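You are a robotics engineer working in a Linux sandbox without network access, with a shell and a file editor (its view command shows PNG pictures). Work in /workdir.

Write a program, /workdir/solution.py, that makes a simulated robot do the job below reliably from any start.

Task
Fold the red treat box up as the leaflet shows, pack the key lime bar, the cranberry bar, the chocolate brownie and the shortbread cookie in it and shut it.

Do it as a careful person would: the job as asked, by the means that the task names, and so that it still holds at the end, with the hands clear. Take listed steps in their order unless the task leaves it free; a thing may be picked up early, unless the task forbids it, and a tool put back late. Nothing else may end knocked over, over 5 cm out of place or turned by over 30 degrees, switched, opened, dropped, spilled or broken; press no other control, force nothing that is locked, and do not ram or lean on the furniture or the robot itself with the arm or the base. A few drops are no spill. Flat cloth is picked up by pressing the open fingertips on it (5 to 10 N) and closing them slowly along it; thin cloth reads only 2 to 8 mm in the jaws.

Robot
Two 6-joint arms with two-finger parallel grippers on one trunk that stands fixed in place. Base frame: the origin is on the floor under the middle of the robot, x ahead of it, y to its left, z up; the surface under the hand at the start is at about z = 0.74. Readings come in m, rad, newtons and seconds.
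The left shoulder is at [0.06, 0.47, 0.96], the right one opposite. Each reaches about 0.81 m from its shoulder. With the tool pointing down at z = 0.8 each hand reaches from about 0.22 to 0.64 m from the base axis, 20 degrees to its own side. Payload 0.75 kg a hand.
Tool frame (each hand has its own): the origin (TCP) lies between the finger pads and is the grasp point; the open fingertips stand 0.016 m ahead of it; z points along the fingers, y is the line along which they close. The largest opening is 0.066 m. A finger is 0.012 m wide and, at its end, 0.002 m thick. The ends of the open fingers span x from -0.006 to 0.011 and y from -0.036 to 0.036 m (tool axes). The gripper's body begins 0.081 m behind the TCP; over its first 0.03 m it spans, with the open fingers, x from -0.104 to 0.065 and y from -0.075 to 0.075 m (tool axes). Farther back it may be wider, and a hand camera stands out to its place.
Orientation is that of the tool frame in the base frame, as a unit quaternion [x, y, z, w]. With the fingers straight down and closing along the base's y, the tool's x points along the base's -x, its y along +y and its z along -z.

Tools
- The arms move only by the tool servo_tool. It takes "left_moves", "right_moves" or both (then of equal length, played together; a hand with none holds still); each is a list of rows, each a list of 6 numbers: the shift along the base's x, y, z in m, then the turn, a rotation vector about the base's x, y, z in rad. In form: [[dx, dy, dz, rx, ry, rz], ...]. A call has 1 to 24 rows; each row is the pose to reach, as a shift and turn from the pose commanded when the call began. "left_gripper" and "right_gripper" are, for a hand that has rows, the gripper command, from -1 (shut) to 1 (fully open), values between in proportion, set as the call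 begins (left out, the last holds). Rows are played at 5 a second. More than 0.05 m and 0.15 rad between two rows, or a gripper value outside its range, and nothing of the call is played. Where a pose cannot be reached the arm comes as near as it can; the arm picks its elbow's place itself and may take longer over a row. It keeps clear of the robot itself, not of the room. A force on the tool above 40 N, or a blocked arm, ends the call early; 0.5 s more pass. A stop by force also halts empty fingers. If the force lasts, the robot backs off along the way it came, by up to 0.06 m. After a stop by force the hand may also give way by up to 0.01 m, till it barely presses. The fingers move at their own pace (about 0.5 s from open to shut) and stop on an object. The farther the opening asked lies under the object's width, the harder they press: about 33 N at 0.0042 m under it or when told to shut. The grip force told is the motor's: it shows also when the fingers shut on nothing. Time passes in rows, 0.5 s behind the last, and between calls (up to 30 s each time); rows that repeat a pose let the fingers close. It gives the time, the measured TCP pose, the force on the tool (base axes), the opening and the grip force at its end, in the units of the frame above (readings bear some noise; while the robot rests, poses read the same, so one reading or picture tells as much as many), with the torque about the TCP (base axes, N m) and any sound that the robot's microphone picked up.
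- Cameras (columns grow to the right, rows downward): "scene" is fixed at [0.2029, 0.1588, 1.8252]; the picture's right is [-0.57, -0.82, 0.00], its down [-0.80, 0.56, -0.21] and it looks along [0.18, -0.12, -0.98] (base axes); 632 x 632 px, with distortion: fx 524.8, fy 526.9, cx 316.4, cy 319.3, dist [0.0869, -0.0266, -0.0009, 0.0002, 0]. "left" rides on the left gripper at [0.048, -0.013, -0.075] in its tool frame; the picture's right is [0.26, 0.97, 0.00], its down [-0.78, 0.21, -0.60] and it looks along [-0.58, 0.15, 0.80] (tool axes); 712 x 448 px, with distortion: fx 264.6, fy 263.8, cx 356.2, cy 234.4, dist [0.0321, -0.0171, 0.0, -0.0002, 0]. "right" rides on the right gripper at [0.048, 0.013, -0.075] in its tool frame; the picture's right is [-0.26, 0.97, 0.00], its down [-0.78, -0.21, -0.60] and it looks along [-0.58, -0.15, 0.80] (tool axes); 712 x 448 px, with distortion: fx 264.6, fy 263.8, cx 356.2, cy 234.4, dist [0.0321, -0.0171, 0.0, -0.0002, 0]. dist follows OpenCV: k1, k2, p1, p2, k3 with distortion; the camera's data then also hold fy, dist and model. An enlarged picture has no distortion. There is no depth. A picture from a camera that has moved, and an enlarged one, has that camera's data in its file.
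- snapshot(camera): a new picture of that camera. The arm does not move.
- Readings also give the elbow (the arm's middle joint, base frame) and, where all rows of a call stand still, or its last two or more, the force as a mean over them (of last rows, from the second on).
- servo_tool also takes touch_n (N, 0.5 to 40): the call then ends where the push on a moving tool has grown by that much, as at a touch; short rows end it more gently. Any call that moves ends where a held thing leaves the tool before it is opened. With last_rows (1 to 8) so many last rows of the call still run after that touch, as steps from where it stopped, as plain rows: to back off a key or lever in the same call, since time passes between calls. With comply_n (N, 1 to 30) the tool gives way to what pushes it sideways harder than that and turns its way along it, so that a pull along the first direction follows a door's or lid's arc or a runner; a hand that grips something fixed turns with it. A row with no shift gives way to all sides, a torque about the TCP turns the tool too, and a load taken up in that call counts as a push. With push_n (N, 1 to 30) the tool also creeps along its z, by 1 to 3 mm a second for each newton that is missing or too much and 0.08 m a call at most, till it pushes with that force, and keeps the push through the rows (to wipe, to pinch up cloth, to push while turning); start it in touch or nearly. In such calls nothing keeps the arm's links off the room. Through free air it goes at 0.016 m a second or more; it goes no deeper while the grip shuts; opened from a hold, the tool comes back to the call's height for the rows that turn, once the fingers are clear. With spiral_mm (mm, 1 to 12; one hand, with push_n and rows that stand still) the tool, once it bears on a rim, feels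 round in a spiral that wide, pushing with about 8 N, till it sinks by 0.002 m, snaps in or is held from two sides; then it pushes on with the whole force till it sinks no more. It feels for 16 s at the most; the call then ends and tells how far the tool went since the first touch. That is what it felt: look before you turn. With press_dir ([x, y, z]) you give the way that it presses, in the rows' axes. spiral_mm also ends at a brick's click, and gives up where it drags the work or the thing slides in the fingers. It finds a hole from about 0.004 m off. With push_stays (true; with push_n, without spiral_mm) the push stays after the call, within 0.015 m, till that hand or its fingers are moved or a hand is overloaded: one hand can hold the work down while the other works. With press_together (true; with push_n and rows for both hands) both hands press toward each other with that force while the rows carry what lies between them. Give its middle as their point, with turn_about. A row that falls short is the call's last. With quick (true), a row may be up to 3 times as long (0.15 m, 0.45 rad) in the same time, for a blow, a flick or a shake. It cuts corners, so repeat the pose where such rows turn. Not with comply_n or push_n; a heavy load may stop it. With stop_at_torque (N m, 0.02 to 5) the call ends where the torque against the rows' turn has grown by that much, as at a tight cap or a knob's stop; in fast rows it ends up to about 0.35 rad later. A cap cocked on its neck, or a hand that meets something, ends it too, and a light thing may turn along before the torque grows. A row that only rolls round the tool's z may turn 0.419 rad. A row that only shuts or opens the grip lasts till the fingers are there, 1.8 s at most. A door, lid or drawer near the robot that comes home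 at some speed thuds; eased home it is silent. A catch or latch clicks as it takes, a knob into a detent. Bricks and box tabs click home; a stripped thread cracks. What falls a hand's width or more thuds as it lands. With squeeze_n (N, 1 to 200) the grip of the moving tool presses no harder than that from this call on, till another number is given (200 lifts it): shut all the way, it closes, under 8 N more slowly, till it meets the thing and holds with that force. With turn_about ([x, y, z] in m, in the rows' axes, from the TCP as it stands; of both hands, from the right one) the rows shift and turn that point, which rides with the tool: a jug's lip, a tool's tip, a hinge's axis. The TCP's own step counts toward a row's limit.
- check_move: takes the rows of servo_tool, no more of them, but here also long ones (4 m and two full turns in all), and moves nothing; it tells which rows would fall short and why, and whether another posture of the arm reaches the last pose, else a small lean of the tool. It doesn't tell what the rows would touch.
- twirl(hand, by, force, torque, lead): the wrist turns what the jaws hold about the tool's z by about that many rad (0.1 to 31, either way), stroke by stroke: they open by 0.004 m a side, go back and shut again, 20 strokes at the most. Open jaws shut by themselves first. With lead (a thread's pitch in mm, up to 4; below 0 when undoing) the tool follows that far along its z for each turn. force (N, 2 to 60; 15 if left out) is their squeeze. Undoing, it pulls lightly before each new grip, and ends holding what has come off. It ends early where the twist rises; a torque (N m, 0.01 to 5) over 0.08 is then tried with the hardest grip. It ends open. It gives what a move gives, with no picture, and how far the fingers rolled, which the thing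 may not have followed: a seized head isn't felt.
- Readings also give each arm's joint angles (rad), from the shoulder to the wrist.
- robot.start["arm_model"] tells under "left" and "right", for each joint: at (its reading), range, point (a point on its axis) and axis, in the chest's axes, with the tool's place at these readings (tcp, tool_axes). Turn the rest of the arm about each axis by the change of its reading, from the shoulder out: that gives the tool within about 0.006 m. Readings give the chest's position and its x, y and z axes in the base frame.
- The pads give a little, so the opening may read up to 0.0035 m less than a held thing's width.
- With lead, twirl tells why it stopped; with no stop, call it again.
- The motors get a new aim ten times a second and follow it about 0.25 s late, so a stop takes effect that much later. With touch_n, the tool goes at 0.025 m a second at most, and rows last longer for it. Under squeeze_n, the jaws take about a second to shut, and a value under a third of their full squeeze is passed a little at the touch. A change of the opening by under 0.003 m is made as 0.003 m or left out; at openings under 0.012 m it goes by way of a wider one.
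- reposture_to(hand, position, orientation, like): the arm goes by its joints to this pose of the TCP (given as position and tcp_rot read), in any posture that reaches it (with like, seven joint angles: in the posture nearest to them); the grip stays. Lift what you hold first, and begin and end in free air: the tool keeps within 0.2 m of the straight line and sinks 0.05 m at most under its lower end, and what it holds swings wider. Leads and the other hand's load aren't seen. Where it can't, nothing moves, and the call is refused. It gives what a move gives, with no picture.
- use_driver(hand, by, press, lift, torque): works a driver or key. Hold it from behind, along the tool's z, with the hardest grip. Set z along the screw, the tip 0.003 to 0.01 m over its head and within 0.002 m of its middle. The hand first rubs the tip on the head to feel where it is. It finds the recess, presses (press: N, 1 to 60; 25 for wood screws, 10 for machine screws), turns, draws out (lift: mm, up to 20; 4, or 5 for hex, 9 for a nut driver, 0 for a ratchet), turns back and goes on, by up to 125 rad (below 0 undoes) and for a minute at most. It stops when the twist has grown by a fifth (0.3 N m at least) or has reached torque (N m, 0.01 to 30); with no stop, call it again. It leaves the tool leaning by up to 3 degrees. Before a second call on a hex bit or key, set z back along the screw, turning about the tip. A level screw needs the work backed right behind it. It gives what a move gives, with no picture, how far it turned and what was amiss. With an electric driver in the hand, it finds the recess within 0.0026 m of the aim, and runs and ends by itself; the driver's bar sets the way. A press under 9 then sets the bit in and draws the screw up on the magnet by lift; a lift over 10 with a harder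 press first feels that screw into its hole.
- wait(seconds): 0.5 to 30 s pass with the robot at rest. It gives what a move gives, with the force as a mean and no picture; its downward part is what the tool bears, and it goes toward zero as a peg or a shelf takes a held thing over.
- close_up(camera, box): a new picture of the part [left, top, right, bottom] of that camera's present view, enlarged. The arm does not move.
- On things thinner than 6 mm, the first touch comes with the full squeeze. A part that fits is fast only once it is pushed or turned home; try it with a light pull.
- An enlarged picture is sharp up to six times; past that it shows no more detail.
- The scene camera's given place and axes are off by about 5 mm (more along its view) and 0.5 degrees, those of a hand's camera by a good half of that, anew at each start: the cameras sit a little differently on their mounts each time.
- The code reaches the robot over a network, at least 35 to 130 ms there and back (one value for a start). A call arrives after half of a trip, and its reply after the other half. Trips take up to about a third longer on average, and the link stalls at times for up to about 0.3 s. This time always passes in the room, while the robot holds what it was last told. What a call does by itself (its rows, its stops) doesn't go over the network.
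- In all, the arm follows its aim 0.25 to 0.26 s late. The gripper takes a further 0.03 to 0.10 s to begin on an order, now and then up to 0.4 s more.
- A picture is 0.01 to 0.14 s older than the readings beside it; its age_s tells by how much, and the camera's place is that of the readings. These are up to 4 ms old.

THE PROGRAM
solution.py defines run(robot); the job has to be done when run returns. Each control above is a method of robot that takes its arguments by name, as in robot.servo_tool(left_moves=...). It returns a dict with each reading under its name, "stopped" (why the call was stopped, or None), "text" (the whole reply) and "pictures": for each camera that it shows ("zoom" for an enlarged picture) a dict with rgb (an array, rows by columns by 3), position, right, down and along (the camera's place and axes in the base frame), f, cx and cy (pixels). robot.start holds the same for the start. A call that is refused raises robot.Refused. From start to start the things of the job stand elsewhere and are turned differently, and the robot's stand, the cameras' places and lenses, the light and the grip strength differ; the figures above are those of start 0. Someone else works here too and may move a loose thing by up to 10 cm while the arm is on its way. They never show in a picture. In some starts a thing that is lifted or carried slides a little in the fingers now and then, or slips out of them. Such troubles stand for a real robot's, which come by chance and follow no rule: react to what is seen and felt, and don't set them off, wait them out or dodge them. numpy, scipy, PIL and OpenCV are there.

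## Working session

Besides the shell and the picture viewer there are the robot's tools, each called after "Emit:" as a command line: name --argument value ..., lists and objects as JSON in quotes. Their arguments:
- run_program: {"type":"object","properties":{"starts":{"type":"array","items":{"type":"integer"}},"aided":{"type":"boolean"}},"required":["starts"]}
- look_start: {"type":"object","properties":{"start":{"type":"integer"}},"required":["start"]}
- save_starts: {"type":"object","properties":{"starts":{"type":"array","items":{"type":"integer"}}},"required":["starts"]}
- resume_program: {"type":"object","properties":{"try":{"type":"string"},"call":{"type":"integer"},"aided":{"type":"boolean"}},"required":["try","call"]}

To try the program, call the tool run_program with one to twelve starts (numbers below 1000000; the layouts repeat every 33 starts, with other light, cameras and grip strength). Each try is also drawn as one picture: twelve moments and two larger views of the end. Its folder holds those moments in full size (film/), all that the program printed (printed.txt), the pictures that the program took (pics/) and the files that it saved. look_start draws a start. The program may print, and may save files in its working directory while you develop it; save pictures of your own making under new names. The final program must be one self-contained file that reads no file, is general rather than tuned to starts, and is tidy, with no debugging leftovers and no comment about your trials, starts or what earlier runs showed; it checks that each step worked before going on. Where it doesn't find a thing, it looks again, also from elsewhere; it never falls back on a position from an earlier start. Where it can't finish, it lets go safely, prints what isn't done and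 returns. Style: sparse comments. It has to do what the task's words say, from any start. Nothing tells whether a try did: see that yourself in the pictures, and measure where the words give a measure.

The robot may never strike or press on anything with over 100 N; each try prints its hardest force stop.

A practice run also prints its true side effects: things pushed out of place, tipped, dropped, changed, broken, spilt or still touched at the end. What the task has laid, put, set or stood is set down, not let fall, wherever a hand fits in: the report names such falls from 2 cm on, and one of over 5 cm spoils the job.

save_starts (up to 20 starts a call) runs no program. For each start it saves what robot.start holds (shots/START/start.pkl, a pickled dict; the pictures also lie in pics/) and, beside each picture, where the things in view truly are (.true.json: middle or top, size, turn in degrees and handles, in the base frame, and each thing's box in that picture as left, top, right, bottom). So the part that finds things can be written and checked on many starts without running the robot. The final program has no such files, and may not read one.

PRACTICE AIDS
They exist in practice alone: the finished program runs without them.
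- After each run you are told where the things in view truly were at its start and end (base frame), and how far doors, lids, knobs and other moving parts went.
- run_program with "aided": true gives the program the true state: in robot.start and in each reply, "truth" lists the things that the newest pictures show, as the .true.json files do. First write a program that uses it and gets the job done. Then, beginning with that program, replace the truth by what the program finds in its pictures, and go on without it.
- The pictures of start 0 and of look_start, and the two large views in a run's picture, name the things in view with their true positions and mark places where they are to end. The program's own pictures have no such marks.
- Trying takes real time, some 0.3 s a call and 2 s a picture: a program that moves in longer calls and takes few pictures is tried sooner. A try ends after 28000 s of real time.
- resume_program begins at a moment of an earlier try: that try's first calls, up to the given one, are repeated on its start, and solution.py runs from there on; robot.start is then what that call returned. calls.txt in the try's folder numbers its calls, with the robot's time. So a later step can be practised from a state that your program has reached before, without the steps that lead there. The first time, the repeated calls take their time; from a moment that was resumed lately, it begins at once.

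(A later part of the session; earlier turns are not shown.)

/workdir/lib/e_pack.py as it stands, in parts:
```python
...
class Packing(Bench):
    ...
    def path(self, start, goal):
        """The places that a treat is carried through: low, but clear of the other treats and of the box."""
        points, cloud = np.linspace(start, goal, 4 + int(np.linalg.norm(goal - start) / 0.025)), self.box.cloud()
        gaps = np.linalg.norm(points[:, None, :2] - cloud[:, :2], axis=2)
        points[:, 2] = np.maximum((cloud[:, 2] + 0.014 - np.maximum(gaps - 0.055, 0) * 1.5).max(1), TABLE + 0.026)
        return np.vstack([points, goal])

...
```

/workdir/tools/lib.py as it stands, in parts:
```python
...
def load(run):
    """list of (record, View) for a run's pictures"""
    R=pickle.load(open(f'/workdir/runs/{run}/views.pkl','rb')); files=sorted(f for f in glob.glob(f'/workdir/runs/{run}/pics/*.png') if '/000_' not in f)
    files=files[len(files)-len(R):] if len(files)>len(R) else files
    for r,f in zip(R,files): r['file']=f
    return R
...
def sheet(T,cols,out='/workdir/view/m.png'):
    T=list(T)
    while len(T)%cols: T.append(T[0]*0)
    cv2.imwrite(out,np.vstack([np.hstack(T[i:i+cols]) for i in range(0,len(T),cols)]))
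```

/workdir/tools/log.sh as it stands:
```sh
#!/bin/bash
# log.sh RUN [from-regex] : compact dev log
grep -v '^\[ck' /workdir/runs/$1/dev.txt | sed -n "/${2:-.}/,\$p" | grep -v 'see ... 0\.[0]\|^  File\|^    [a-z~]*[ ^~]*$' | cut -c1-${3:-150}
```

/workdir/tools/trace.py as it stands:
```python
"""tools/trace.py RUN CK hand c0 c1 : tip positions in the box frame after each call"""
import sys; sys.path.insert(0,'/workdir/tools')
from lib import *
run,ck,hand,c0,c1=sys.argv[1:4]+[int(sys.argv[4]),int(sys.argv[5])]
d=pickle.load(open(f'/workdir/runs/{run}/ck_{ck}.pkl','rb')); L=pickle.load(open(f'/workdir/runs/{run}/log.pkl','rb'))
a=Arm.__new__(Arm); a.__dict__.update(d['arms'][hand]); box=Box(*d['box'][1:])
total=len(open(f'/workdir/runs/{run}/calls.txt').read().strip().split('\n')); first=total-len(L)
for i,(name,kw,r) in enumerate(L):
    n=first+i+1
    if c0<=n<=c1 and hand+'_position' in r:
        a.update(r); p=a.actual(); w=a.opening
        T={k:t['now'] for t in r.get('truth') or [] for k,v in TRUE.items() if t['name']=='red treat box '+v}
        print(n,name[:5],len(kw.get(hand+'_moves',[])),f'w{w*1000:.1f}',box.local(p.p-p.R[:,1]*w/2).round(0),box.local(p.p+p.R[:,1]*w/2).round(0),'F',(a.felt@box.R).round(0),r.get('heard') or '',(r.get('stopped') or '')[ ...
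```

```bash
cd /workdir && tools/log.sh 053_start6 . 150 | sed 's/  */ /g' | head -60
```

```text
try 12 3
 pressed w65.3 g0.2 [-72. -39. 1.] [-137. -38. -1.] e [ 3. 3. -1.] F [-6. 3. 25.] fs=0.0 box(-0,-0,0.1)
 c94 grip w63.8 g9.4
 gripped w63.8 g9.4 [-73. -39. 1.] [-136. -38. -1.] e [ 3. 3. -1.] F [ 3. -1. 24.] fs=-0.0 box(-1,-1,0.1)
 tilt0 w62.4 g10.4 [-71. -40. 2.] [-133. -40. 2.] e [ 2. -2. -0.] F [-14. 6. 14.] fs=2.8 box(1,-1,0.1)
 tilt2 w62.2 g10.7 [-70. -40. 2.] [-132. -40. 4.] e [ 2. -2. -0.] F [-12. 5. 15.] fs=5.4 box(2,-1,1.1)
 tilt4 w62.2 g9.6 [-70. -41. 2.] [-132. -40. 6.] e [ 2. -2. -0.] F [-12. 4. 15.] fs=7.7 box(2,-1,1.1)
 tilt6 w62.1 g10.0 [-70. -41. 2.] [-132. -41. 8.] e [ 2. -2. -1.] F [-10. 5. 15.] fs=10.1 box(2,-1,1.1)
 tilt9 w61.9 g10.9 [-70. -41. 2.] [-131. -40. 11.] e [ 3. -2. -1.] F [-10. 5. 16.] fs=13.7 box(2,-1,1.1)
 tilt12 w45.1 g0.1 [-71. -40. 2.] [-115. -40. 10.] e [10. -2. -2.] F [ 1. -1. 20.] fs=0.1 box(1,-1,1.1)
 c112 t140 box(3,-3,-2.1) mm0.024 [0,0] err(1,-1,0.1)
try 16 3
 pressed w65.5 g0.1 [-71. -40. 2.] [-136. -38. -1.] e [ 4. 3. -1.] F [10. -5. 25.] fs=0.1 box(1,-2,0.1)
 c116 grip w60.5 g15.2
 gripped w60.5 g15.2 [-74. -39. 1.] [-135. -38. -1.] e [ 3. 3. -1.] F [-3. 2. 25.] fs=0.2 box(-0,-3,0.1)
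 tilt0 w49.6 g13.6 [-78. -41. 2.] [-128. -41. 2.] e [ 1. -2. -0.] F [-8. 2. 15.] fs=2.2 box(6,-1,1.1)
 tilt2 w49.5 g12.8 [-78. -41. 1.] [-127. -41. 3.] e [ 1. -2. -1.] F [-10. 5. 15.] fs=4.1 box(6,-1,1.1)
 tilt4 w49.5 g12.6 [-78. -41. 2.] [-127. -41. 5.] e [ 1. -2. -1.] F [-11. 5. 15.] fs=6.0 box(6,-1,1.1)
 tilt6 w49.5 g11.6 [-78. -41. 2.] [-127. -41. 7.] e [ 1. -2. -1.] F [-9. 4. 15.] fs=8.2 box(6,-1,1.1)
 tilt9 w49.1 g11.9 [-78. -41. 2.] [-126. -41. 9.] e [ 1. -2. -1.] F [-11. 4. 15.] fs=11.3 box(6,-1,1.1)
 tilt12 w49.0 g11.3 [-77. -42. 2.] [-125. -42. 12.] e [ 2. -3. -1.] F [-11. 4. 14.] fs=3.8 box(7,-2,1.1)
 tilt16 w43.7 g0.1 [-78. -42. 2.] [-120. -42. 13.] e [ 3. -3. -2.] F [-8. 3. 15.] fs=0.1 box(7,-2,1.1)
 c136 t164 box(14,-4,0.2) mm0.025 [0,0] err(1,-1,-0.2)
try 16 7
 pressed w64.9 g0.2 [-72. -39. 1.] [-137. -38. -1.] e [ 3. 4. -1.] F [-1. 2. 26.] fs=0.2 box(1,-1,-0.2)
 c140 grip w62.4 g15.9
 gripped w62.4 g15.9 [-73. -39. 1.] [-135. -38. -1.] e [ 3. 4. -1.] F [-2. 2. 25.] fs=0.3 box(-0,-1,-0.2)
 tilt0 w50.7 g11.2 [-75. -42. 2.] [-126. -42. 2.] e [ 2. -3. -0.] F [-8. 3. 15.] fs=2.4 box(8,-1,1.8)
 tilt2 w48.8 g10.8 [-76. -42. 2.] [-125. -42. 3.] e [ 3. -3. -1.] F [-12. 4. 15.] fs=3.7 box(9,-2,1.8)
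 tilt4 w48.6 g10.3 [-76. -42. 2.] [-125. -42. 5.] e [ 3. -4. -1.] F [-12. 4. 16.] fs=6.1 box(9,-2,1.8)
 tilt6 w48.6 g10.6 [-76. -42. 1.] [-124. -42. 6.] e [ 3. -4. -1.] F [-13. 5. 16.] fs=7.8 box(9,-1,1.8)
 tilt9 w48.5 g10.3 [-75. -42. 2.] [-123. -42. 9.] e [ 4. -4. -2.] F [-11. 4. 15.] fs=10.9 box(9,-1,1.8)
 tilt12 w48.5 g10.1 [-75. -42. 2.] [-122. -43. 11.] e [ 4. -4. -2.] F [-11. 3. 15.] fs=13.9 box(10,-1,1.8)
 tilt16 w43.5 g0.1 [-75. -42. 2.] [-117. -42. 13.] e [ 6. -4. -3.] F [-7. 2. 17.] fs=0.0 box(10,-1,1.8)
 c160 t187 box(28,-3,2.9) mm0.023 [0,0] err(1,-1,0.1)
 pressed w65.5 g0.0 [145. -12. -1.] [ 79. -11. 1.] e [ 4. -2. -1.] F [ 2. -3. 27.] ns=0.1 box(1,-1,0.1)
 c164 grip w55.1 g10.8
 gripped w55.1 g10.8 [135. -12. -1.] [ 80. -11. 1.] e [-0. -2. -1.] F [-1. 1. 25.] ns=0.2 box(2,-1,0.1)
 tilt0 w54.9 g11.5 [135. -12. 1.] [ 80. -11. 1.] e [ 1. 0. -1.] F [ 6. -4. 25.] ns=3.4 box(2,-1,0.1)
 tilt2 w54.7 g10.6 [135. -12. 3.] [ 80. -11. 2.] e [ 1. -0. -0.] F [ 6. -4. 22.] ns=5.7 box(2,-1,0.1)
 tilt4 w54.7 g10.7 [135. -12. 5.] [ 80. -11. 2.] e [ 1. 0. -1.] F [ 7. -6. 23.] ns=8.0 box(2,-1,0.1)
 tilt6 w54.6 g10.2 [134. -12. 7.] [ 80. -11. 2.] e [ 1. 0. -0.] F [ 7. -5. 22.] ns=10.3 box(2,-1,0.1)
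 tilt9 w54.4 g9.5 [134. -13. 10.] [ 80. -12. 2.] e [ 1. -0. -0.] F [ 7. -5. 23.] ns=13.6 box(2,-1,0.1)
 tilt12 w54.1 g10.7 [133. -12. 12.] [ 80. -11. 2.] e [ 0. 0. -0.] F [ 8. -6. 24.] ns=17.1 box(1,-1,0.1)
 tilt16 w53.9 g9.7 [132. -12. 16.] [ 80. -11. 2.] e [ 0. 0. -0.] F [ 8. -5. 25.] ns=21.4 box(1,-1,0.1)
 tilt20 w53.6 g9.8 [130. -12. 19.] [ 80. -11. 2.] e [-0. -0. -1.] F [ 9. -5. 25.] ns=26.1 box(1,-1,0.1)
 tilt24 w49.5 g8.7 [129. -12. 22.] [ 84. -11. 2.] e [ 2. 0. -1.] F [ 8. -3. 22.] ns=29.4 box(1,-1,0.1)
 c188 t213 box(24,-0,2.3) mm0.024 [0,0] err(-1,-1,-0.3)
```

```bash
cd /workdir && for s in 4 5; do tools/log.sh 056_start$s 'PACK THE KEY' 170 | sed 's/ box([-0-9,.]*)$//; s/  */ /g; s/nfe=[0-9]* ffe=[0-9]* //; s/front=[0-9]* top=[0-9]* inner=[0-9]* //' | grep -v "swing_lid\|PACK\| box(" | cut -c1-150; done; grep -h -A12 '"chocolate' shots/1/pics/000_scene.true.json | tr -d '\n ' | cut -c1-400; python3 tools/trace.py 056_start1 485 right 491 494
```

```text
 plan left key [0.5 0.36] -> [0.454 0.118] ((0, 0, 0), -75)
 c515 see key 0.68 [0.501 0.359] err[-4. -3.] -1
 c517 see key 0.66 [0.5 0.36] err[-5. -2.] 2
 c519 grip w39.2 g4.2
 plan left cra [0.407 0.376] -> [0.377 0.117] ((180, 0, 0), -80)
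 c528 see cra 0.62 [0.411 0.375] err[-5. -2.] 1
 c530 see cra 0.60 [0.412 0.375] err[-4. -2.] 1
 c532 grip w39.2 g4.3
 plan left cho [0.595 0.359] -> [0.449 0.052] ((180, 0, 0), 22)
 c541 see cho 0.63 [0.596 0.358] err[-4. -3.] -0
 c543 see cho 0.64 [0.594 0.359] err[-6. -2.] -0
 c545 grip w41.4 g3.7
 plan right sho [ 0.337 -0.366] -> [0.382 0.05 ] ((90, 15, 0), 1)
 c555 see sho 0.65 [ 0.337 -0.367] err[-3. -2.] 0
 c557 see sho 0.54 [ 0.339 -0.365] err[-1. 0.] 0
 c559 grip w49.0 g3.6
 c570 see key 0.69 [0.451 0.112] err[-2. -3.] 0
 c570 see cra 0.27 [0.373 0.115] err[-5. -3.] 1
 c570 see cho 0.68 [0.446 0.049] err[-1. -2.] 0
 c570 see sho 0.23 [0.374 0.047] err[-5. -2.] 0
c571 t997 SHUT THE LID
 c585 tuck_flap l w24.8 g0.1 [ 0. -48. 139.] [ 1. -65. 122.] e [ 1. -1. -2.] F [-2. 1. 4.] back=90.5 lid=57.1 flap=70.7 nw=87.5 fw=97.0
 c587 tuck_flap r w0.0 g23.0 [ 2. 87. 39.] [ 2. 87. 39.] e [ 2. -0. -2.] F [7. 7. 4.] back=90.5 lid=57.3 flap=71.0 nw=87.5 fw=97.0
 c589 tuck_flap l w25.2 g0.6 [ -0. -43. 129.] [ -0. -66. 119.] e [-0. -1. -2.] F [ 7. -6. 1.] back=89.3 lid=58.3 flap=70.9 nw=87.5 fw=97.0
 c591 tuck_flap l w23.8 g0.0 [ 2. -59. 74.] [ 2. -76. 57.] e [ 2. -1. -1.] F [-8. 3. -4.] back=90.5 lid=80.0 flap=96.3 nw=87.7 fw=97.0
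 c593 tuck_flap l w23.8 g0.0 [ 2. -57. 72.] [ 1. -81. 72.] e [ 1. 0. -2.] F [ 6. -7. 2.] back=90.2 lid=81.0 flap=95.7 nw=87.7 fw=97.0
 c595 tuck_flap l w23.8 g0.1 [ -2. -55. 50.] [ -2. -78. 50.] e [-2. -2. -1.] F [ 5. -7. 4.] back=89.9 lid=90.4 flap=89.7 nw=nan fw=96.9
 c598 tuck_flap l w24.1 g1.0 [ -2. -54. 49.] [ -2. -78. 50.] e [-2. -2. -1.] F [ 4. -6. 4.] back=89.7 lid=90.6 flap=89.5 nw=nan fw=96.9
 c601 tuck_flap r w0.0 g22.6 [ -3. 116. 53.] [ -3. 116. 53.] e [-3. 2. 2.] F [-8. -5. -5.] back=89.4 lid=90.9 flap=89.2 nw=nan fw=96.9
 c604 tuck_flap l w23.8 g0.0 [ -2. -55. 120.] [ -2. -79. 120.] e [-0. -1. 0.] F [-0. 0. -5.] back=87.3 lid=92.0 flap=87.5 nw=nan fw=96.9
 c607 tuck_flap r w0.0 g23.1 [ -0. 165. 121.] [ -0. 165. 121.] e [-0. 1. 0.] F [-8. -5. -4.] back=87.3 lid=92.0 flap=87.5 nw=87.8 fw=96.9
 gauge lid 93
 plan left key [0.38 0.37] -> [0.462 0.113] ((0, 0, 0), -70)
 c465 see key 0.71 [0.38 0.371] err[7. 1.] -1
 c467 see key 0.68 [0.38 0.372] err[7. 2.] 2
 c469 grip w39.6 g2.2
 plan left cra [0.673 0.211] -> [0.387 0.111] None
 plan left cra [0.673 0.211] -> [0.57 0.27] ((180, 30, 10), 54)
 c478 see cra 0.54 [0.672 0.211] err[ 3. -3.] 1
 c480 see cra 0.73 [0.674 0.209] err[ 5. -5.] 1
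 c482 grip w40.8 g5.9
 plan left cra [0.57 0.27] -> [0.386 0.111] ((0, 0, 0), -66)
 c492 see cra 0.63 [0.564 0.27 ] err[ 5. -2.] -0
 c494 see cra 0.64 [0.563 0.271] err[ 4. -1.] -0
 c496 grip w39.4 g4.8
 plan left cho [0.649 0.366] -> [0.46 0.049] ((270, 8, 0), -73)
 c505 see cho 0.71 [0.649 0.366] err[ 7. -2.] -1
 c507 see cho 0.70 [0.651 0.366] err[ 9. -2.] -1
 c509 grip w42.7 g3.8
 plan right sho [ 0.503 -0.334] -> [0.394 0.044] ((90, 15, 0), 2)
 c519 see sho 0.61 [ 0.508 -0.332] err[-5. 0.] 0
 c521 see sho 0.45 [ 0.509 -0.332] err[-4. 0.] 0
 c523 grip w49.4 g4.3
 c534 see key 0.71 [0.457 0.11 ] err[ 1. -1.] 0
 c534 see cra 0.31 [0.379 0.106] err[-1. 0.] -1
 c534 see cho 0.77 [0.454 0.048] err[1. 0.] 1
 c534 see sho 0.24 [0.383 0.046] err[-3. 1.] 0
c535 t933 SHUT THE LID
 c549 tuck_flap l w25.0 g0.0 [ 0. -47. 139.] [ 0. -65. 121.] e [ 0. -1. -2.] F [-2. 1. 4.] back=90.5 lid=58.2 flap=68.4 nw=87.5 fw=100.7
 c551 tuck_flap r w0.0 g25.8 [ 2. 87. 39.] [ 2. 87. 39.] e [ 2. -0. -2.] F [8. 6. 4.] back=90.5 lid=58.5 flap=69.3 nw=87.5 fw=100.7
 c553 tuck_flap l w25.0 g0.0 [ 1. -43. 128.] [ 1. -66. 118.] e [ 1. -1. -2.] F [ 8. -7. 0.] back=89.6 lid=58.1 flap=72.8 nw=87.5 fw=100.7
 c555 tuck_flap l w25.2 g0.3 [ 0. -58. 76.] [ 0. -76. 58.] e [ 0. -1. 0.] F [-7. 3. -1.] back=89.6 lid=79.7 flap=95.6 nw=87.7 fw=100.7
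 c557 tuck_flap l w25.0 g0.6 [ 2. -56. 73.] [ 2. -81. 73.] e [ 2. 1. -1.] F [ 9. -8. 2.] back=89.1 lid=81.3 flap=94.6 nw=87.7 fw=100.7
 c559 tuck_flap l w25.0 g0.0 [ -1. -53. 49.] [ -0. -78. 49.] e [-1. -1. -2.] F [ 5. -7. 2.] back=88.8 lid=91.7 flap=88.2 nw=nan fw=100.7
 c562 tuck_flap l w25.0 g0.1 [ -1. -52. 48.] [ -1. -77. 49.] e [-1. -0. -3.] F [ 5. -5. 3.] back=88.6 lid=92.0 flap=87.9 nw=nan fw=100.7
 c565 tuck_flap r w0.0 g26.2 [ -1. 117. 50.] [ -1. 117. 50.] e [-1. 2. -1.] F [-9. -5. -6.] back=88.0 lid=92.6 flap=87.2 nw=nan fw=100.6
 c568 tuck_flap l w25.0 g0.1 [ -0. -50. 118.] [ -0. -75. 118.] e [ 0. 1. -1.] F [ 0. -0. -5.] back=87.5 lid=93.1 flap=86.5 nw=nan fw=100.6
 c571 tuck_flap r w0.0 g25.4 [ -2. 165. 121.] [ -2. 165. 121.] e [-2. 0. -0.] F [-8. -5. -5.] back=87.5 lid=93.1 flap=86.5 nw=87.8 fw=100.6
 gauge lid 105
{"time_s":0.0,"things":[{"name":"redtreatbox","centre":[0.482,0.099,0.741],"size":[0.173,0.163,0.003],"yaw":173.0,"tilt":0,"foot_top_z":[0.74,0.743],"box":[273,282,378,351]},{"name":"keylimebar","centre":[0.757,0.311,0.749],"size":[0.066,0.04,0.019],"yaw":-116.0,"tilt":0,"foot_top_z":[0.74,0.759],"box":[361,202,380,227]},{"name":"redtreatboxinside","top":[0.481,0.097,0.743],"size":[0.146,0.126],"y
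491 servo 12 w49.4 [-128.  406.    4.] [-79. 403.   4.] F [2. 1. 4.]  
492 servo 24 w28.8 [-82. 305. 149.] [-53. 304. 149.] F [-3. -1. -0.]  stopped in row 12 (right hand): the held
493 servo 1 w59.6 [-98. 305. 150.] [-38. 302. 149.] F [-3. -0.  0.]  
494 servo 2 w59.6 [-102.  304.  213.] [-42. 301. 211.] F [-2. -0. -4.]  
```

```bash
cd /workdir && cat > /tmp/v.py <<'E'
import sys; sys.path.insert(0,'/workdir/tools')
from lib import *
T=[]
for run,ns in (('056_start16',(68,70,74,76)),('056_start1',(475,489,523))):
    for r in load(run):
        if r['n'] in ns: T.append(cv2.resize(cv2.imread(r['file']),(534,336)))
for run in ('056_start4','056_start5'):
    T+= [cv2.resize(cv2.imread(r['file']),(534,336)) for r in load(run) if r['who']=='look_inside']
sheet(T,3)
E
python3 /tmp/v.py
```

```text
(no output)
```

View /workdir/view/m.png

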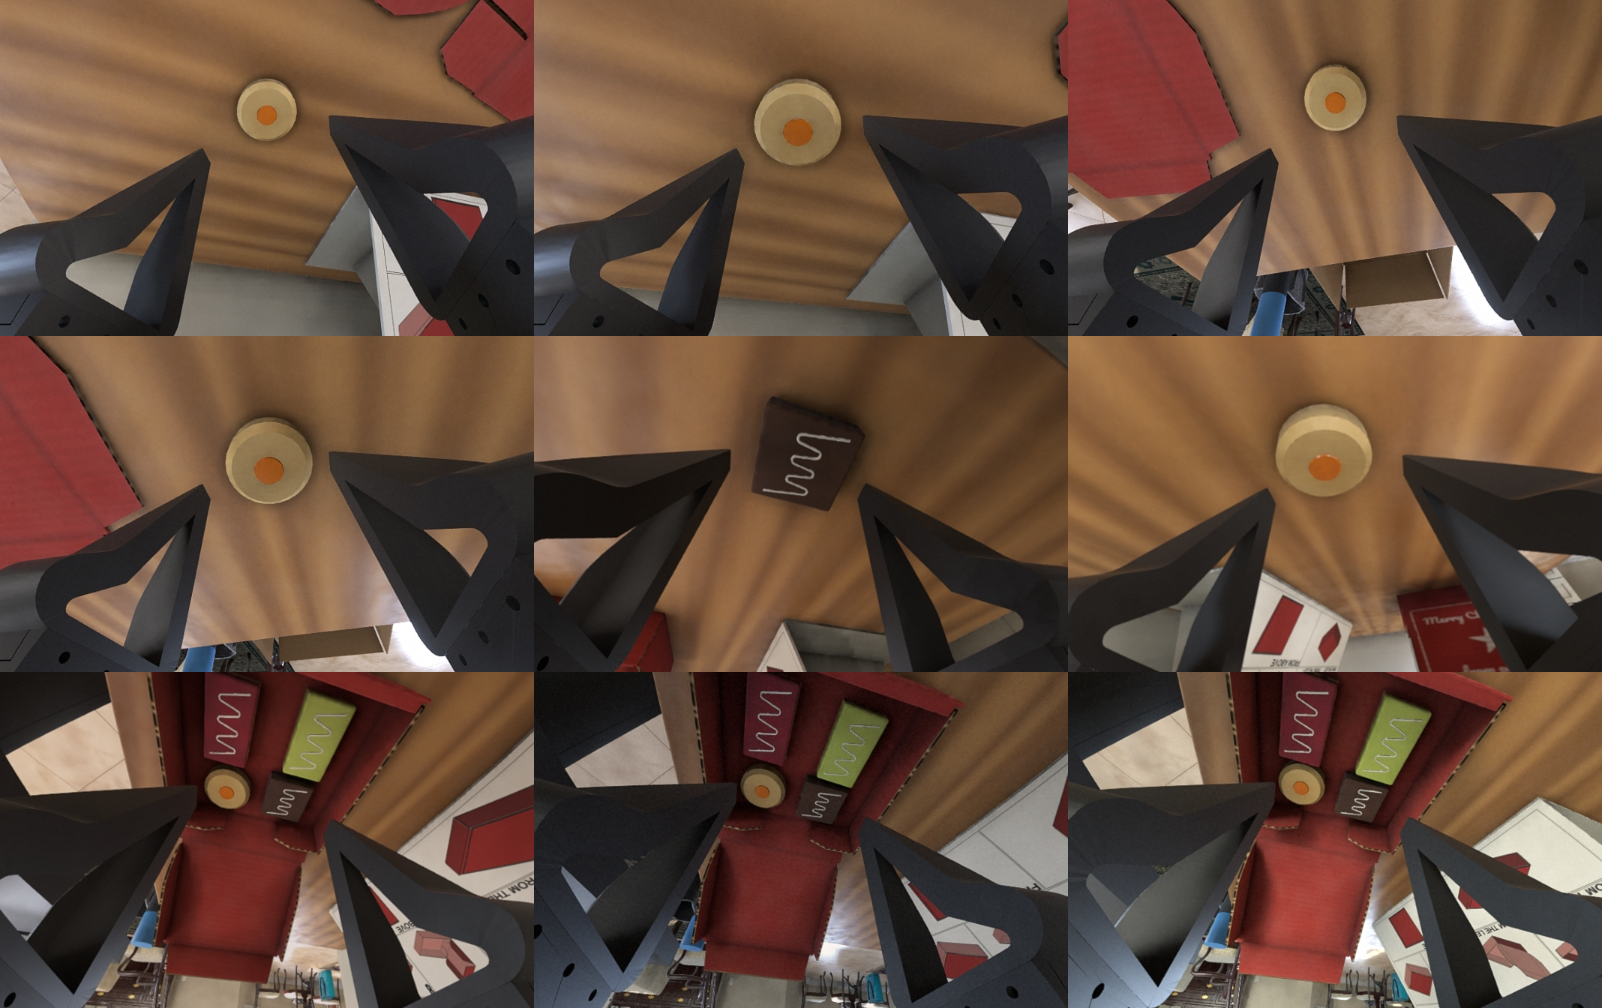

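```bash
cd /workdir && ls && wc -l lib/*.py && cat mk && cat lib/a_core.py
```

```text
__pycache__
exp
lib
mk
old
pics
runs
shots
solution.py
start0
tools
view
  327 lib/a_core.py
  326 lib/b_see.py
   97 lib/b_treat.py
  185 lib/c_bench.py
  308 lib/d_fold.py
  128 lib/dev.py
  216 lib/e_pack.py
  160 lib/f_job.py
   24 lib/k0.py
 1771 total
#!/bin/bash
# ./mk            final build;  ./mk exp/X.py   build with dev hooks
F="lib/a_core.py lib/b_see.py lib/b_treat.py lib/c_bench.py lib/d_fold.py lib/e_pack.py lib/f_job.py"
if [ $# = 0 ]; then cat $F > solution.py; else cat $F lib/dev.py "$@" > solution.py; fi
python3 -m pyflakes solution.py 2>/dev/null | head; python3 -m py_compile solution.py
"""Folds the red treat box, packs the four treats in it and shuts it."""
from collections import namedtuple
from functools import cached_property
from itertools import product

import cv2
import numpy as np
from scipy.optimize import least_squares
from scipy.spatial.transform import Rotation

UP = np.array([0.0, 0.0, 1.0])
HANDS = ("left", "right")


class Trouble(Exception):
    """A step cannot be done."""


class Slip(Trouble):
    """What the fingers held has left them."""


class Refusal(Trouble):
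    """The robot would not make a move."""


def sin(degrees):
    return np.sin(np.radians(degrees))


def cos(degrees):
    return np.cos(np.radians(degrees))


def unit(v):
    v = np.asarray(v, float)
    return v / np.linalg.norm(v)


def cross(a, b):
    return np.array([a[1] * b[2] - a[2] * b[1], a[2] * b[0] - a[0] * b[2], a[0] * b[1] - a[1] * b[0]])


def rot(v):
    return cv2.Rodrigues(np.asarray(v, float))[0]


def rotvec(R):
    w = np.array([R[2, 1] - R[1, 2], R[0, 2] - R[2, 0], R[1, 0] - R[0, 1]]) / 2
    sine, cosine = np.linalg.norm(w), (np.trace(R) - 1) / 2
    if cosine < -0.9:
        return Rotation.from_matrix(R).as_rotvec()
    return w * (np.arctan2(sine, cosine) / sine if sine > 1e-9 else 1.0)


def orthonormal(M):
    U, _, V = np.linalg.svd(M)
    return U @ V


def frame(z, y):
    """Tool axes with the fingers along z, closing as nearly along y as can be."""
    z = unit(z)
    y = unit(np.asarray(y, float) - z * np.dot(y, z))
    return np.column_stack([cross(y, z), y, z])


# ---------------------------------------------------------------- arms

TIP = np.array([0.004, 0.0, 0.0165])
JOINTS = [0, 1, 3, 4, 5, 6]
# Joint servos: stiffness, sag under the arm's weight, and the dead band of their friction.
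STIFFNESS = np.array([120.0, 265.0, 227.0, 40.0, 120.0, 10.4])
SAG = np.array([[0, 3.46, -2.65, -0.9, -2.3, 0], [0, 2.2, 4.22, 6.2, 13.4, 0]]) / 1000
BAND = np.array([[5.8, 3.35, 10.7, 5.2, 3.3, 7.4], [0, 1.48, -0.4, 4.0, -1.5, 0]]) / 1000


class Pose:
    """Place of the fingertips' middle, the tool's axes, and the force to press with."""

    def __init__(self, p, R, force=(0, 0, 0)):
        self.p, self.R, self.force = np.array(p, float), R, np.array(force, float)

    def shifted(self, by):
        return Pose(self.p + by, self.R, self.force)

    def pressing(self, force):
        return Pose(self.p, self.R, force)

    def toward(self, other, part):
        return Pose(self.p + (other.p - self.p) * part, rot(rotvec(other.R @ self.R.T) * part) @ self.R,
                    self.force + (other.force - self.force) * part)


class Arm:
    """Kinematics of one arm. True angles are the motors' readings plus `offsets`."""

    UPPER, CRANK, FORE, TOOL = 0.30586, 0.19611, 0.3, 0.1997

    def __init__(self, name, start):
        model = start["arm_model"][name]
        self.name = name
        self.range = np.array(model["range"])[JOINTS]
        self.shoulder = np.array(model["point"][1]) + np.round(start["chest position"], 3)
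        self.sense = np.sign(model["axis"][0][2])
        self.offsets, self.shift = np.zeros(6), np.zeros(3)
        self.side, self.force = np.zeros(6), np.zeros(3)
        self.update(start)
        self.aim, self.command = self.read, self.measured
        camera, (p, R) = start["pictures"][name], self.chain(self.read)[:2]
        self.given_mount = (R.T @ (camera["position"] - p),
                            R.T @ orthonormal(np.column_stack([camera[k] for k in ("right", "down", "along")])))
        self.mount_error = np.zeros(6)

    def chain(self, q):
        """TCP place and axes, and each joint's axis and a point on it."""
        waist = rot(UP * self.sense * q[0])
        fore = waist @ rot([0, q[1] + q[2], 0])
        rolled = fore @ rot(UP * self.sense * q[3])
        R = rolled @ rot([0, q[4], 0]) @ rot(UP * self.sense * q[5])
        elbow = self.shoulder + waist @ [np.sin(q[1] + self.CRANK), 0, np.cos(q[1] + self.CRANK)] * self.UPPER
        wrist = elbow + fore[:, 2] * self.FORE
        axes = np.array([UP * self.sense, waist[:, 1], waist[:, 1], fore[:, 2] * self.sense, rolled[:, 1],
                         R[:, 2] * self.sense])
        return wrist + R[:, 2] * self.TOOL, R, axes, np.array([self.shoulder] * 2 + [elbow] + [wrist] * 3)

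    def pose(self, read):
        """True pose of the fingertips at these motor angles."""
        p, R = self.chain(read + self.offsets)[:2]
        return Pose(p + self.shift + R @ TIP, R)

    def camera(self, read):
        """True place and axes of the hand's camera at these motor angles."""
        p, R = self.chain(read + self.offsets)[:2]
        return (p + self.shift + R @ (self.given_mount[0] + self.mount_error[:3]),
                R @ rot(self.mount_error[3:]) @ self.given_mount[1])

    def calibrate(self, sightings):
        """Fits the arm's errors to sightings: motor angles, camera place, axes and their covariance."""
        prior = np.repeat([0.05, 0.015, 0.0035, 0.005], [6, 3, 3, 3])
        noise = np.diag(np.repeat([0.0005, 0.003], 3) ** 2)
        whiten = [np.linalg.inv(np.linalg.cholesky(s[3] + noise)) for s in sightings]

        def misfits(x):
            self.offsets, self.shift, self.mount_error = x[:6], x[6:9], x[9:]
            rows = []
            for (read, p, R, _), W in zip(sightings, whiten):
                place, axes = self.camera(read)
                rows.append(W @ np.r_[place - p, rotvec(axes @ R.T)])
            return np.r_[np.ravel(rows), x / prior]

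        x = least_squares(misfits, np.r_[self.offsets, self.shift, self.mount_error], x_scale=prior).x
        x = least_squares(misfits, x, x_scale=prior, loss="cauchy", f_scale=2).x
        return np.linalg.norm(misfits(x)[:-15].reshape(-1, 6), axis=1)

    def solve(self, pose, near=None):
        """Motor angles for a true pose, next to `near` or with the forearm least twisted; None if out of reach."""
        wrist = pose.p - pose.R @ (TIP + UP * self.TOOL) - self.shift - self.shoulder
        cosine = (wrist @ wrist - self.UPPER ** 2 - self.FORE ** 2) / (2 * self.UPPER * self.FORE)
        if abs(cosine) > 0.995:
            return None
        bend, heading = np.arccos(cosine), np.arctan2(wrist[1], wrist[0])
        upper = np.arctan2(np.hypot(*wrist[:2]), wrist[2]) - np.arctan2(
            self.FORE * np.sin(bend), self.UPPER + self.FORE * cosine)
        M = rot([0, -upper - bend, 0]) @ rot(-UP * heading) @ pose.R
        options = [np.array([heading * self.sense, upper - self.CRANK, bend + self.CRANK,
                             np.arctan2(s * M[1, 2], s * M[0, 2]) * self.sense, s * np.arccos(min(M[2, 2], 1.0)),
                             np.arctan2(s * M[2, 1], -s * M[2, 0]) * self.sense]) - self.offsets for s in (1, -1)]
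        options = [q for q in options if np.all(q > self.range[:, 0] + 0.05) and np.all(q < self.range[:, 1] - 0.05)
                   and (near is None or abs(q - near).max() < 0.9)]
        return min(options, key=lambda q: abs(q[3]) + 0.3 * abs(q[5]), default=None)

    def goal(self):
        return self.pose(self.aim).pressing(self.force)

    def actual(self):
        return self.pose(self.read)

    def weight(self, q):
        """Torque of the arm's own weight on each joint."""
        p, R, axes, points = self.chain(q)
        masses = ((1, (points[1] + points[2]) / 2, 0.8), (2, (points[2] + points[4]) / 2, 0.75),
                  (5, p - R @ [0.01, 0, 0.11], 0.8))
        torque = np.zeros(6)
        for last, centre, mass in masses:
            torque[:last + 1] += (np.cross(axes, centre - points) @ UP)[:last + 1] * -9.81 * mass
        return torque

    def lead(self, q, side, force):
        """The TCP pose to command so that the soft joints come to rest at q, pressing with force."""
        weight = self.weight(q)
        p, R, axes, points = self.chain(q)
        load = np.cross(axes, p + R @ TIP - points) @ force
        aim = q - SAG[0] - SAG[1] * weight + side * (BAND[0] + BAND[1] * abs(weight)) + load / STIFFNESS
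        return self.chain(np.clip(aim, self.range[:, 0] + 0.005, self.range[:, 1] - 0.005))[:2]

    def head_for(self, q, force):
        self.side = np.clip(self.side + (q - self.aim) / 0.002, -1, 1)
        self.aim, self.force, self.command = q, force, self.lead(q, self.side, force)
        return self.command

    def update(self, reply):
        self.opening = reply[self.name + "_gripper_width"]
        self.felt = np.array(reply[self.name + "_force"])
        self.measured = (np.array(reply[self.name + "_position"]),
                         Rotation.from_quat(reply[self.name + "_tcp_rot"]).as_matrix())
        coarse = np.array(reply[self.name + "_joint angles"])[JOINTS]
        # The position reads finer than the angles do.
        p, _, axes, points = self.chain(coarse)
        self.read = coarse + np.linalg.pinv(np.cross(axes, p - points).T, 1e-3) @ (self.measured[0] - p)


class Body:
    """Moves both arms along true poses, making up for sag and friction."""

    def __init__(self, robot):
        self.robot = robot
        self.arms = {hand: Arm(hand, robot.start) for hand in HANDS}
        self.reply, self.clicks = robot.start, 0

    def __getitem__(self, hand):
        return self.arms[hand]

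    def take(self, reply):
        self.reply = reply
        self.clicks += str(reply.get("heard")).count("click")
        for arm in self.arms.values():
            arm.update(reply)
        if reply["stopped"]:
            for arm in self.arms.values():
                arm.aim, arm.command, arm.force = arm.read, arm.measured, np.zeros(3)
            raise (Slip if "left the tool" in reply["stopped"] else Trouble)(reply["stopped"])

    def call(self, control, **arguments):
        try:
            self.take(getattr(self.robot, control)(**arguments))
        except self.robot.Refused as refusal:
            raise Refusal(refusal) from None

    def anchor(self, hand, q):
        """Goes to q by the joints, after which the commanded pose is known exactly."""
        arm = self[hand]
        side = np.where(abs(q - arm.read) > 0.02, np.sign(q - arm.read), arm.side)
        p, R = arm.lead(q, side, np.zeros(3))
        self.call("reposture_to", hand=hand, position=p.tolist(), like=np.insert(q, 2, 0).tolist(),
                  orientation=Rotation.from_matrix(R).as_quat().tolist())
        arm.aim, arm.command, arm.side, arm.force = q, (p, R), side, np.zeros(3)

    def travel(self, hand, q):
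        """Goes to q through free air, by way of higher postures where the straight way dips or is refused."""
        arm = self[hand]
        for rise in (0, 0.1, 0.2, 0.3, 0.45):
            higher = np.eye(6)[1] * -rise
            way = [arm.read, arm.read + higher, q + higher, q] if rise else [arm.read, q]
            heights = [arm.pose(a + (b - a) * part).p[2] for a, b in zip(way, way[1:]) for part in np.linspace(0, 1, 9)]
            if min(heights) > min(heights[0], heights[-1]) - 0.008:
                try:
                    for goal in way[1:]:
                        self.anchor(hand, goal)
                    return
                except Refusal:
                    pass
        raise Trouble(f"the {hand} arm finds no way")

    def trace(self, hand, legs, start=None):
        """Rows (angles, force) for straight legs, each a Pose or (Pose, metres a row)."""
        arm = self[hand]
        q, force = (arm.aim, arm.force) if start is None else start
        here, rows = arm.pose(q).pressing(force), []
        for leg in legs:
            to, step = leg if isinstance(leg, tuple) else (leg, 0.035)
            count = max(1, int(np.ceil(max(np.linalg.norm(to.p - here.p) / step,
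                                           np.linalg.norm(rotvec(to.R @ here.R.T)) / min(0.12, step * 15),
                                           np.linalg.norm(to.force - here.force) / 6) - 0.01)))
            for i in range(1, count + 1):
                pose = here.toward(to, i / count)
                q = arm.solve(pose, q)
                if q is None:
                    raise Trouble(f"the {hand} hand cannot reach {np.round(pose.p, 3)}")
                rows.append((q, pose.force))
            here = to
        return rows

    def open(self, hand, opening):
        if abs(self[hand].opening - opening) > 0.002:
            self.play({}, {hand: opening}, squeeze_n=200)

    def grip(self, hand, opening, force, rows=5):
        self.play({hand: [(self[hand].aim, self[hand].force)] * rows}, {hand: opening}, slips=True, squeeze_n=force)

    def move(self, grip=None, **legs):
        self.play({hand: self.trace(hand, way) for hand, way in legs.items()}, grip)

    def play(self, rows, grip=None, slips=False, **options):
        """Plays rows of one or both arms; the shorter list waits at its end."""
        rows = dict(rows)
        for hand in grip or {}:
            options[hand + "_gripper"] = float(np.clip(grip[hand] / 0.033 - 1, -1, 1))
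            rows.setdefault(hand, [(self[hand].aim, self[hand].force)])
        commands, origins = [], {hand: self[hand].command for hand in rows}
        for i in range(max(len(way) for way in rows.values())):
            ends = {hand: (self[hand].command, self[hand].head_for(*way[min(i, len(way) - 1)]))
                    for hand, way in rows.items()}
            count = 1 + int(max(max(np.linalg.norm(b[0] - a[0]) / 0.049, np.linalg.norm(rotvec(b[1] @ a[1].T)) / 0.145)
                                for a, b in ends.values()))
            commands += [{hand: (a[0] + (b[0] - a[0]) * part, rot(rotvec(b[1] @ a[1].T) * part) @ a[1])
                          for hand, (a, b) in ends.items()} for part in np.arange(1, count + 1) / count]
        for first in range(0, len(commands), 24):
            batch = commands[first:first + 24]
            moves = {hand + "_moves": [np.r_[row[hand][0] - p, rotvec(row[hand][1] @ R.T)].tolist() for row in batch]
                     for hand, (p, R) in origins.items()}
            origins = batch[-1]
            try:
                self.call("servo_tool", **moves, **options)
            except Slip:
                if not slips:
                    raise
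                break
            options = {}

    def wait(self, seconds):
        self.call("wait", seconds=seconds)

    def look(self, camera, box=None):
        if box is None:
            return self.robot.snapshot(camera=camera)["pictures"][camera]
        return self.robot.close_up(camera=camera, box=[int(v) for v in box])["pictures"]["zoom"]
```

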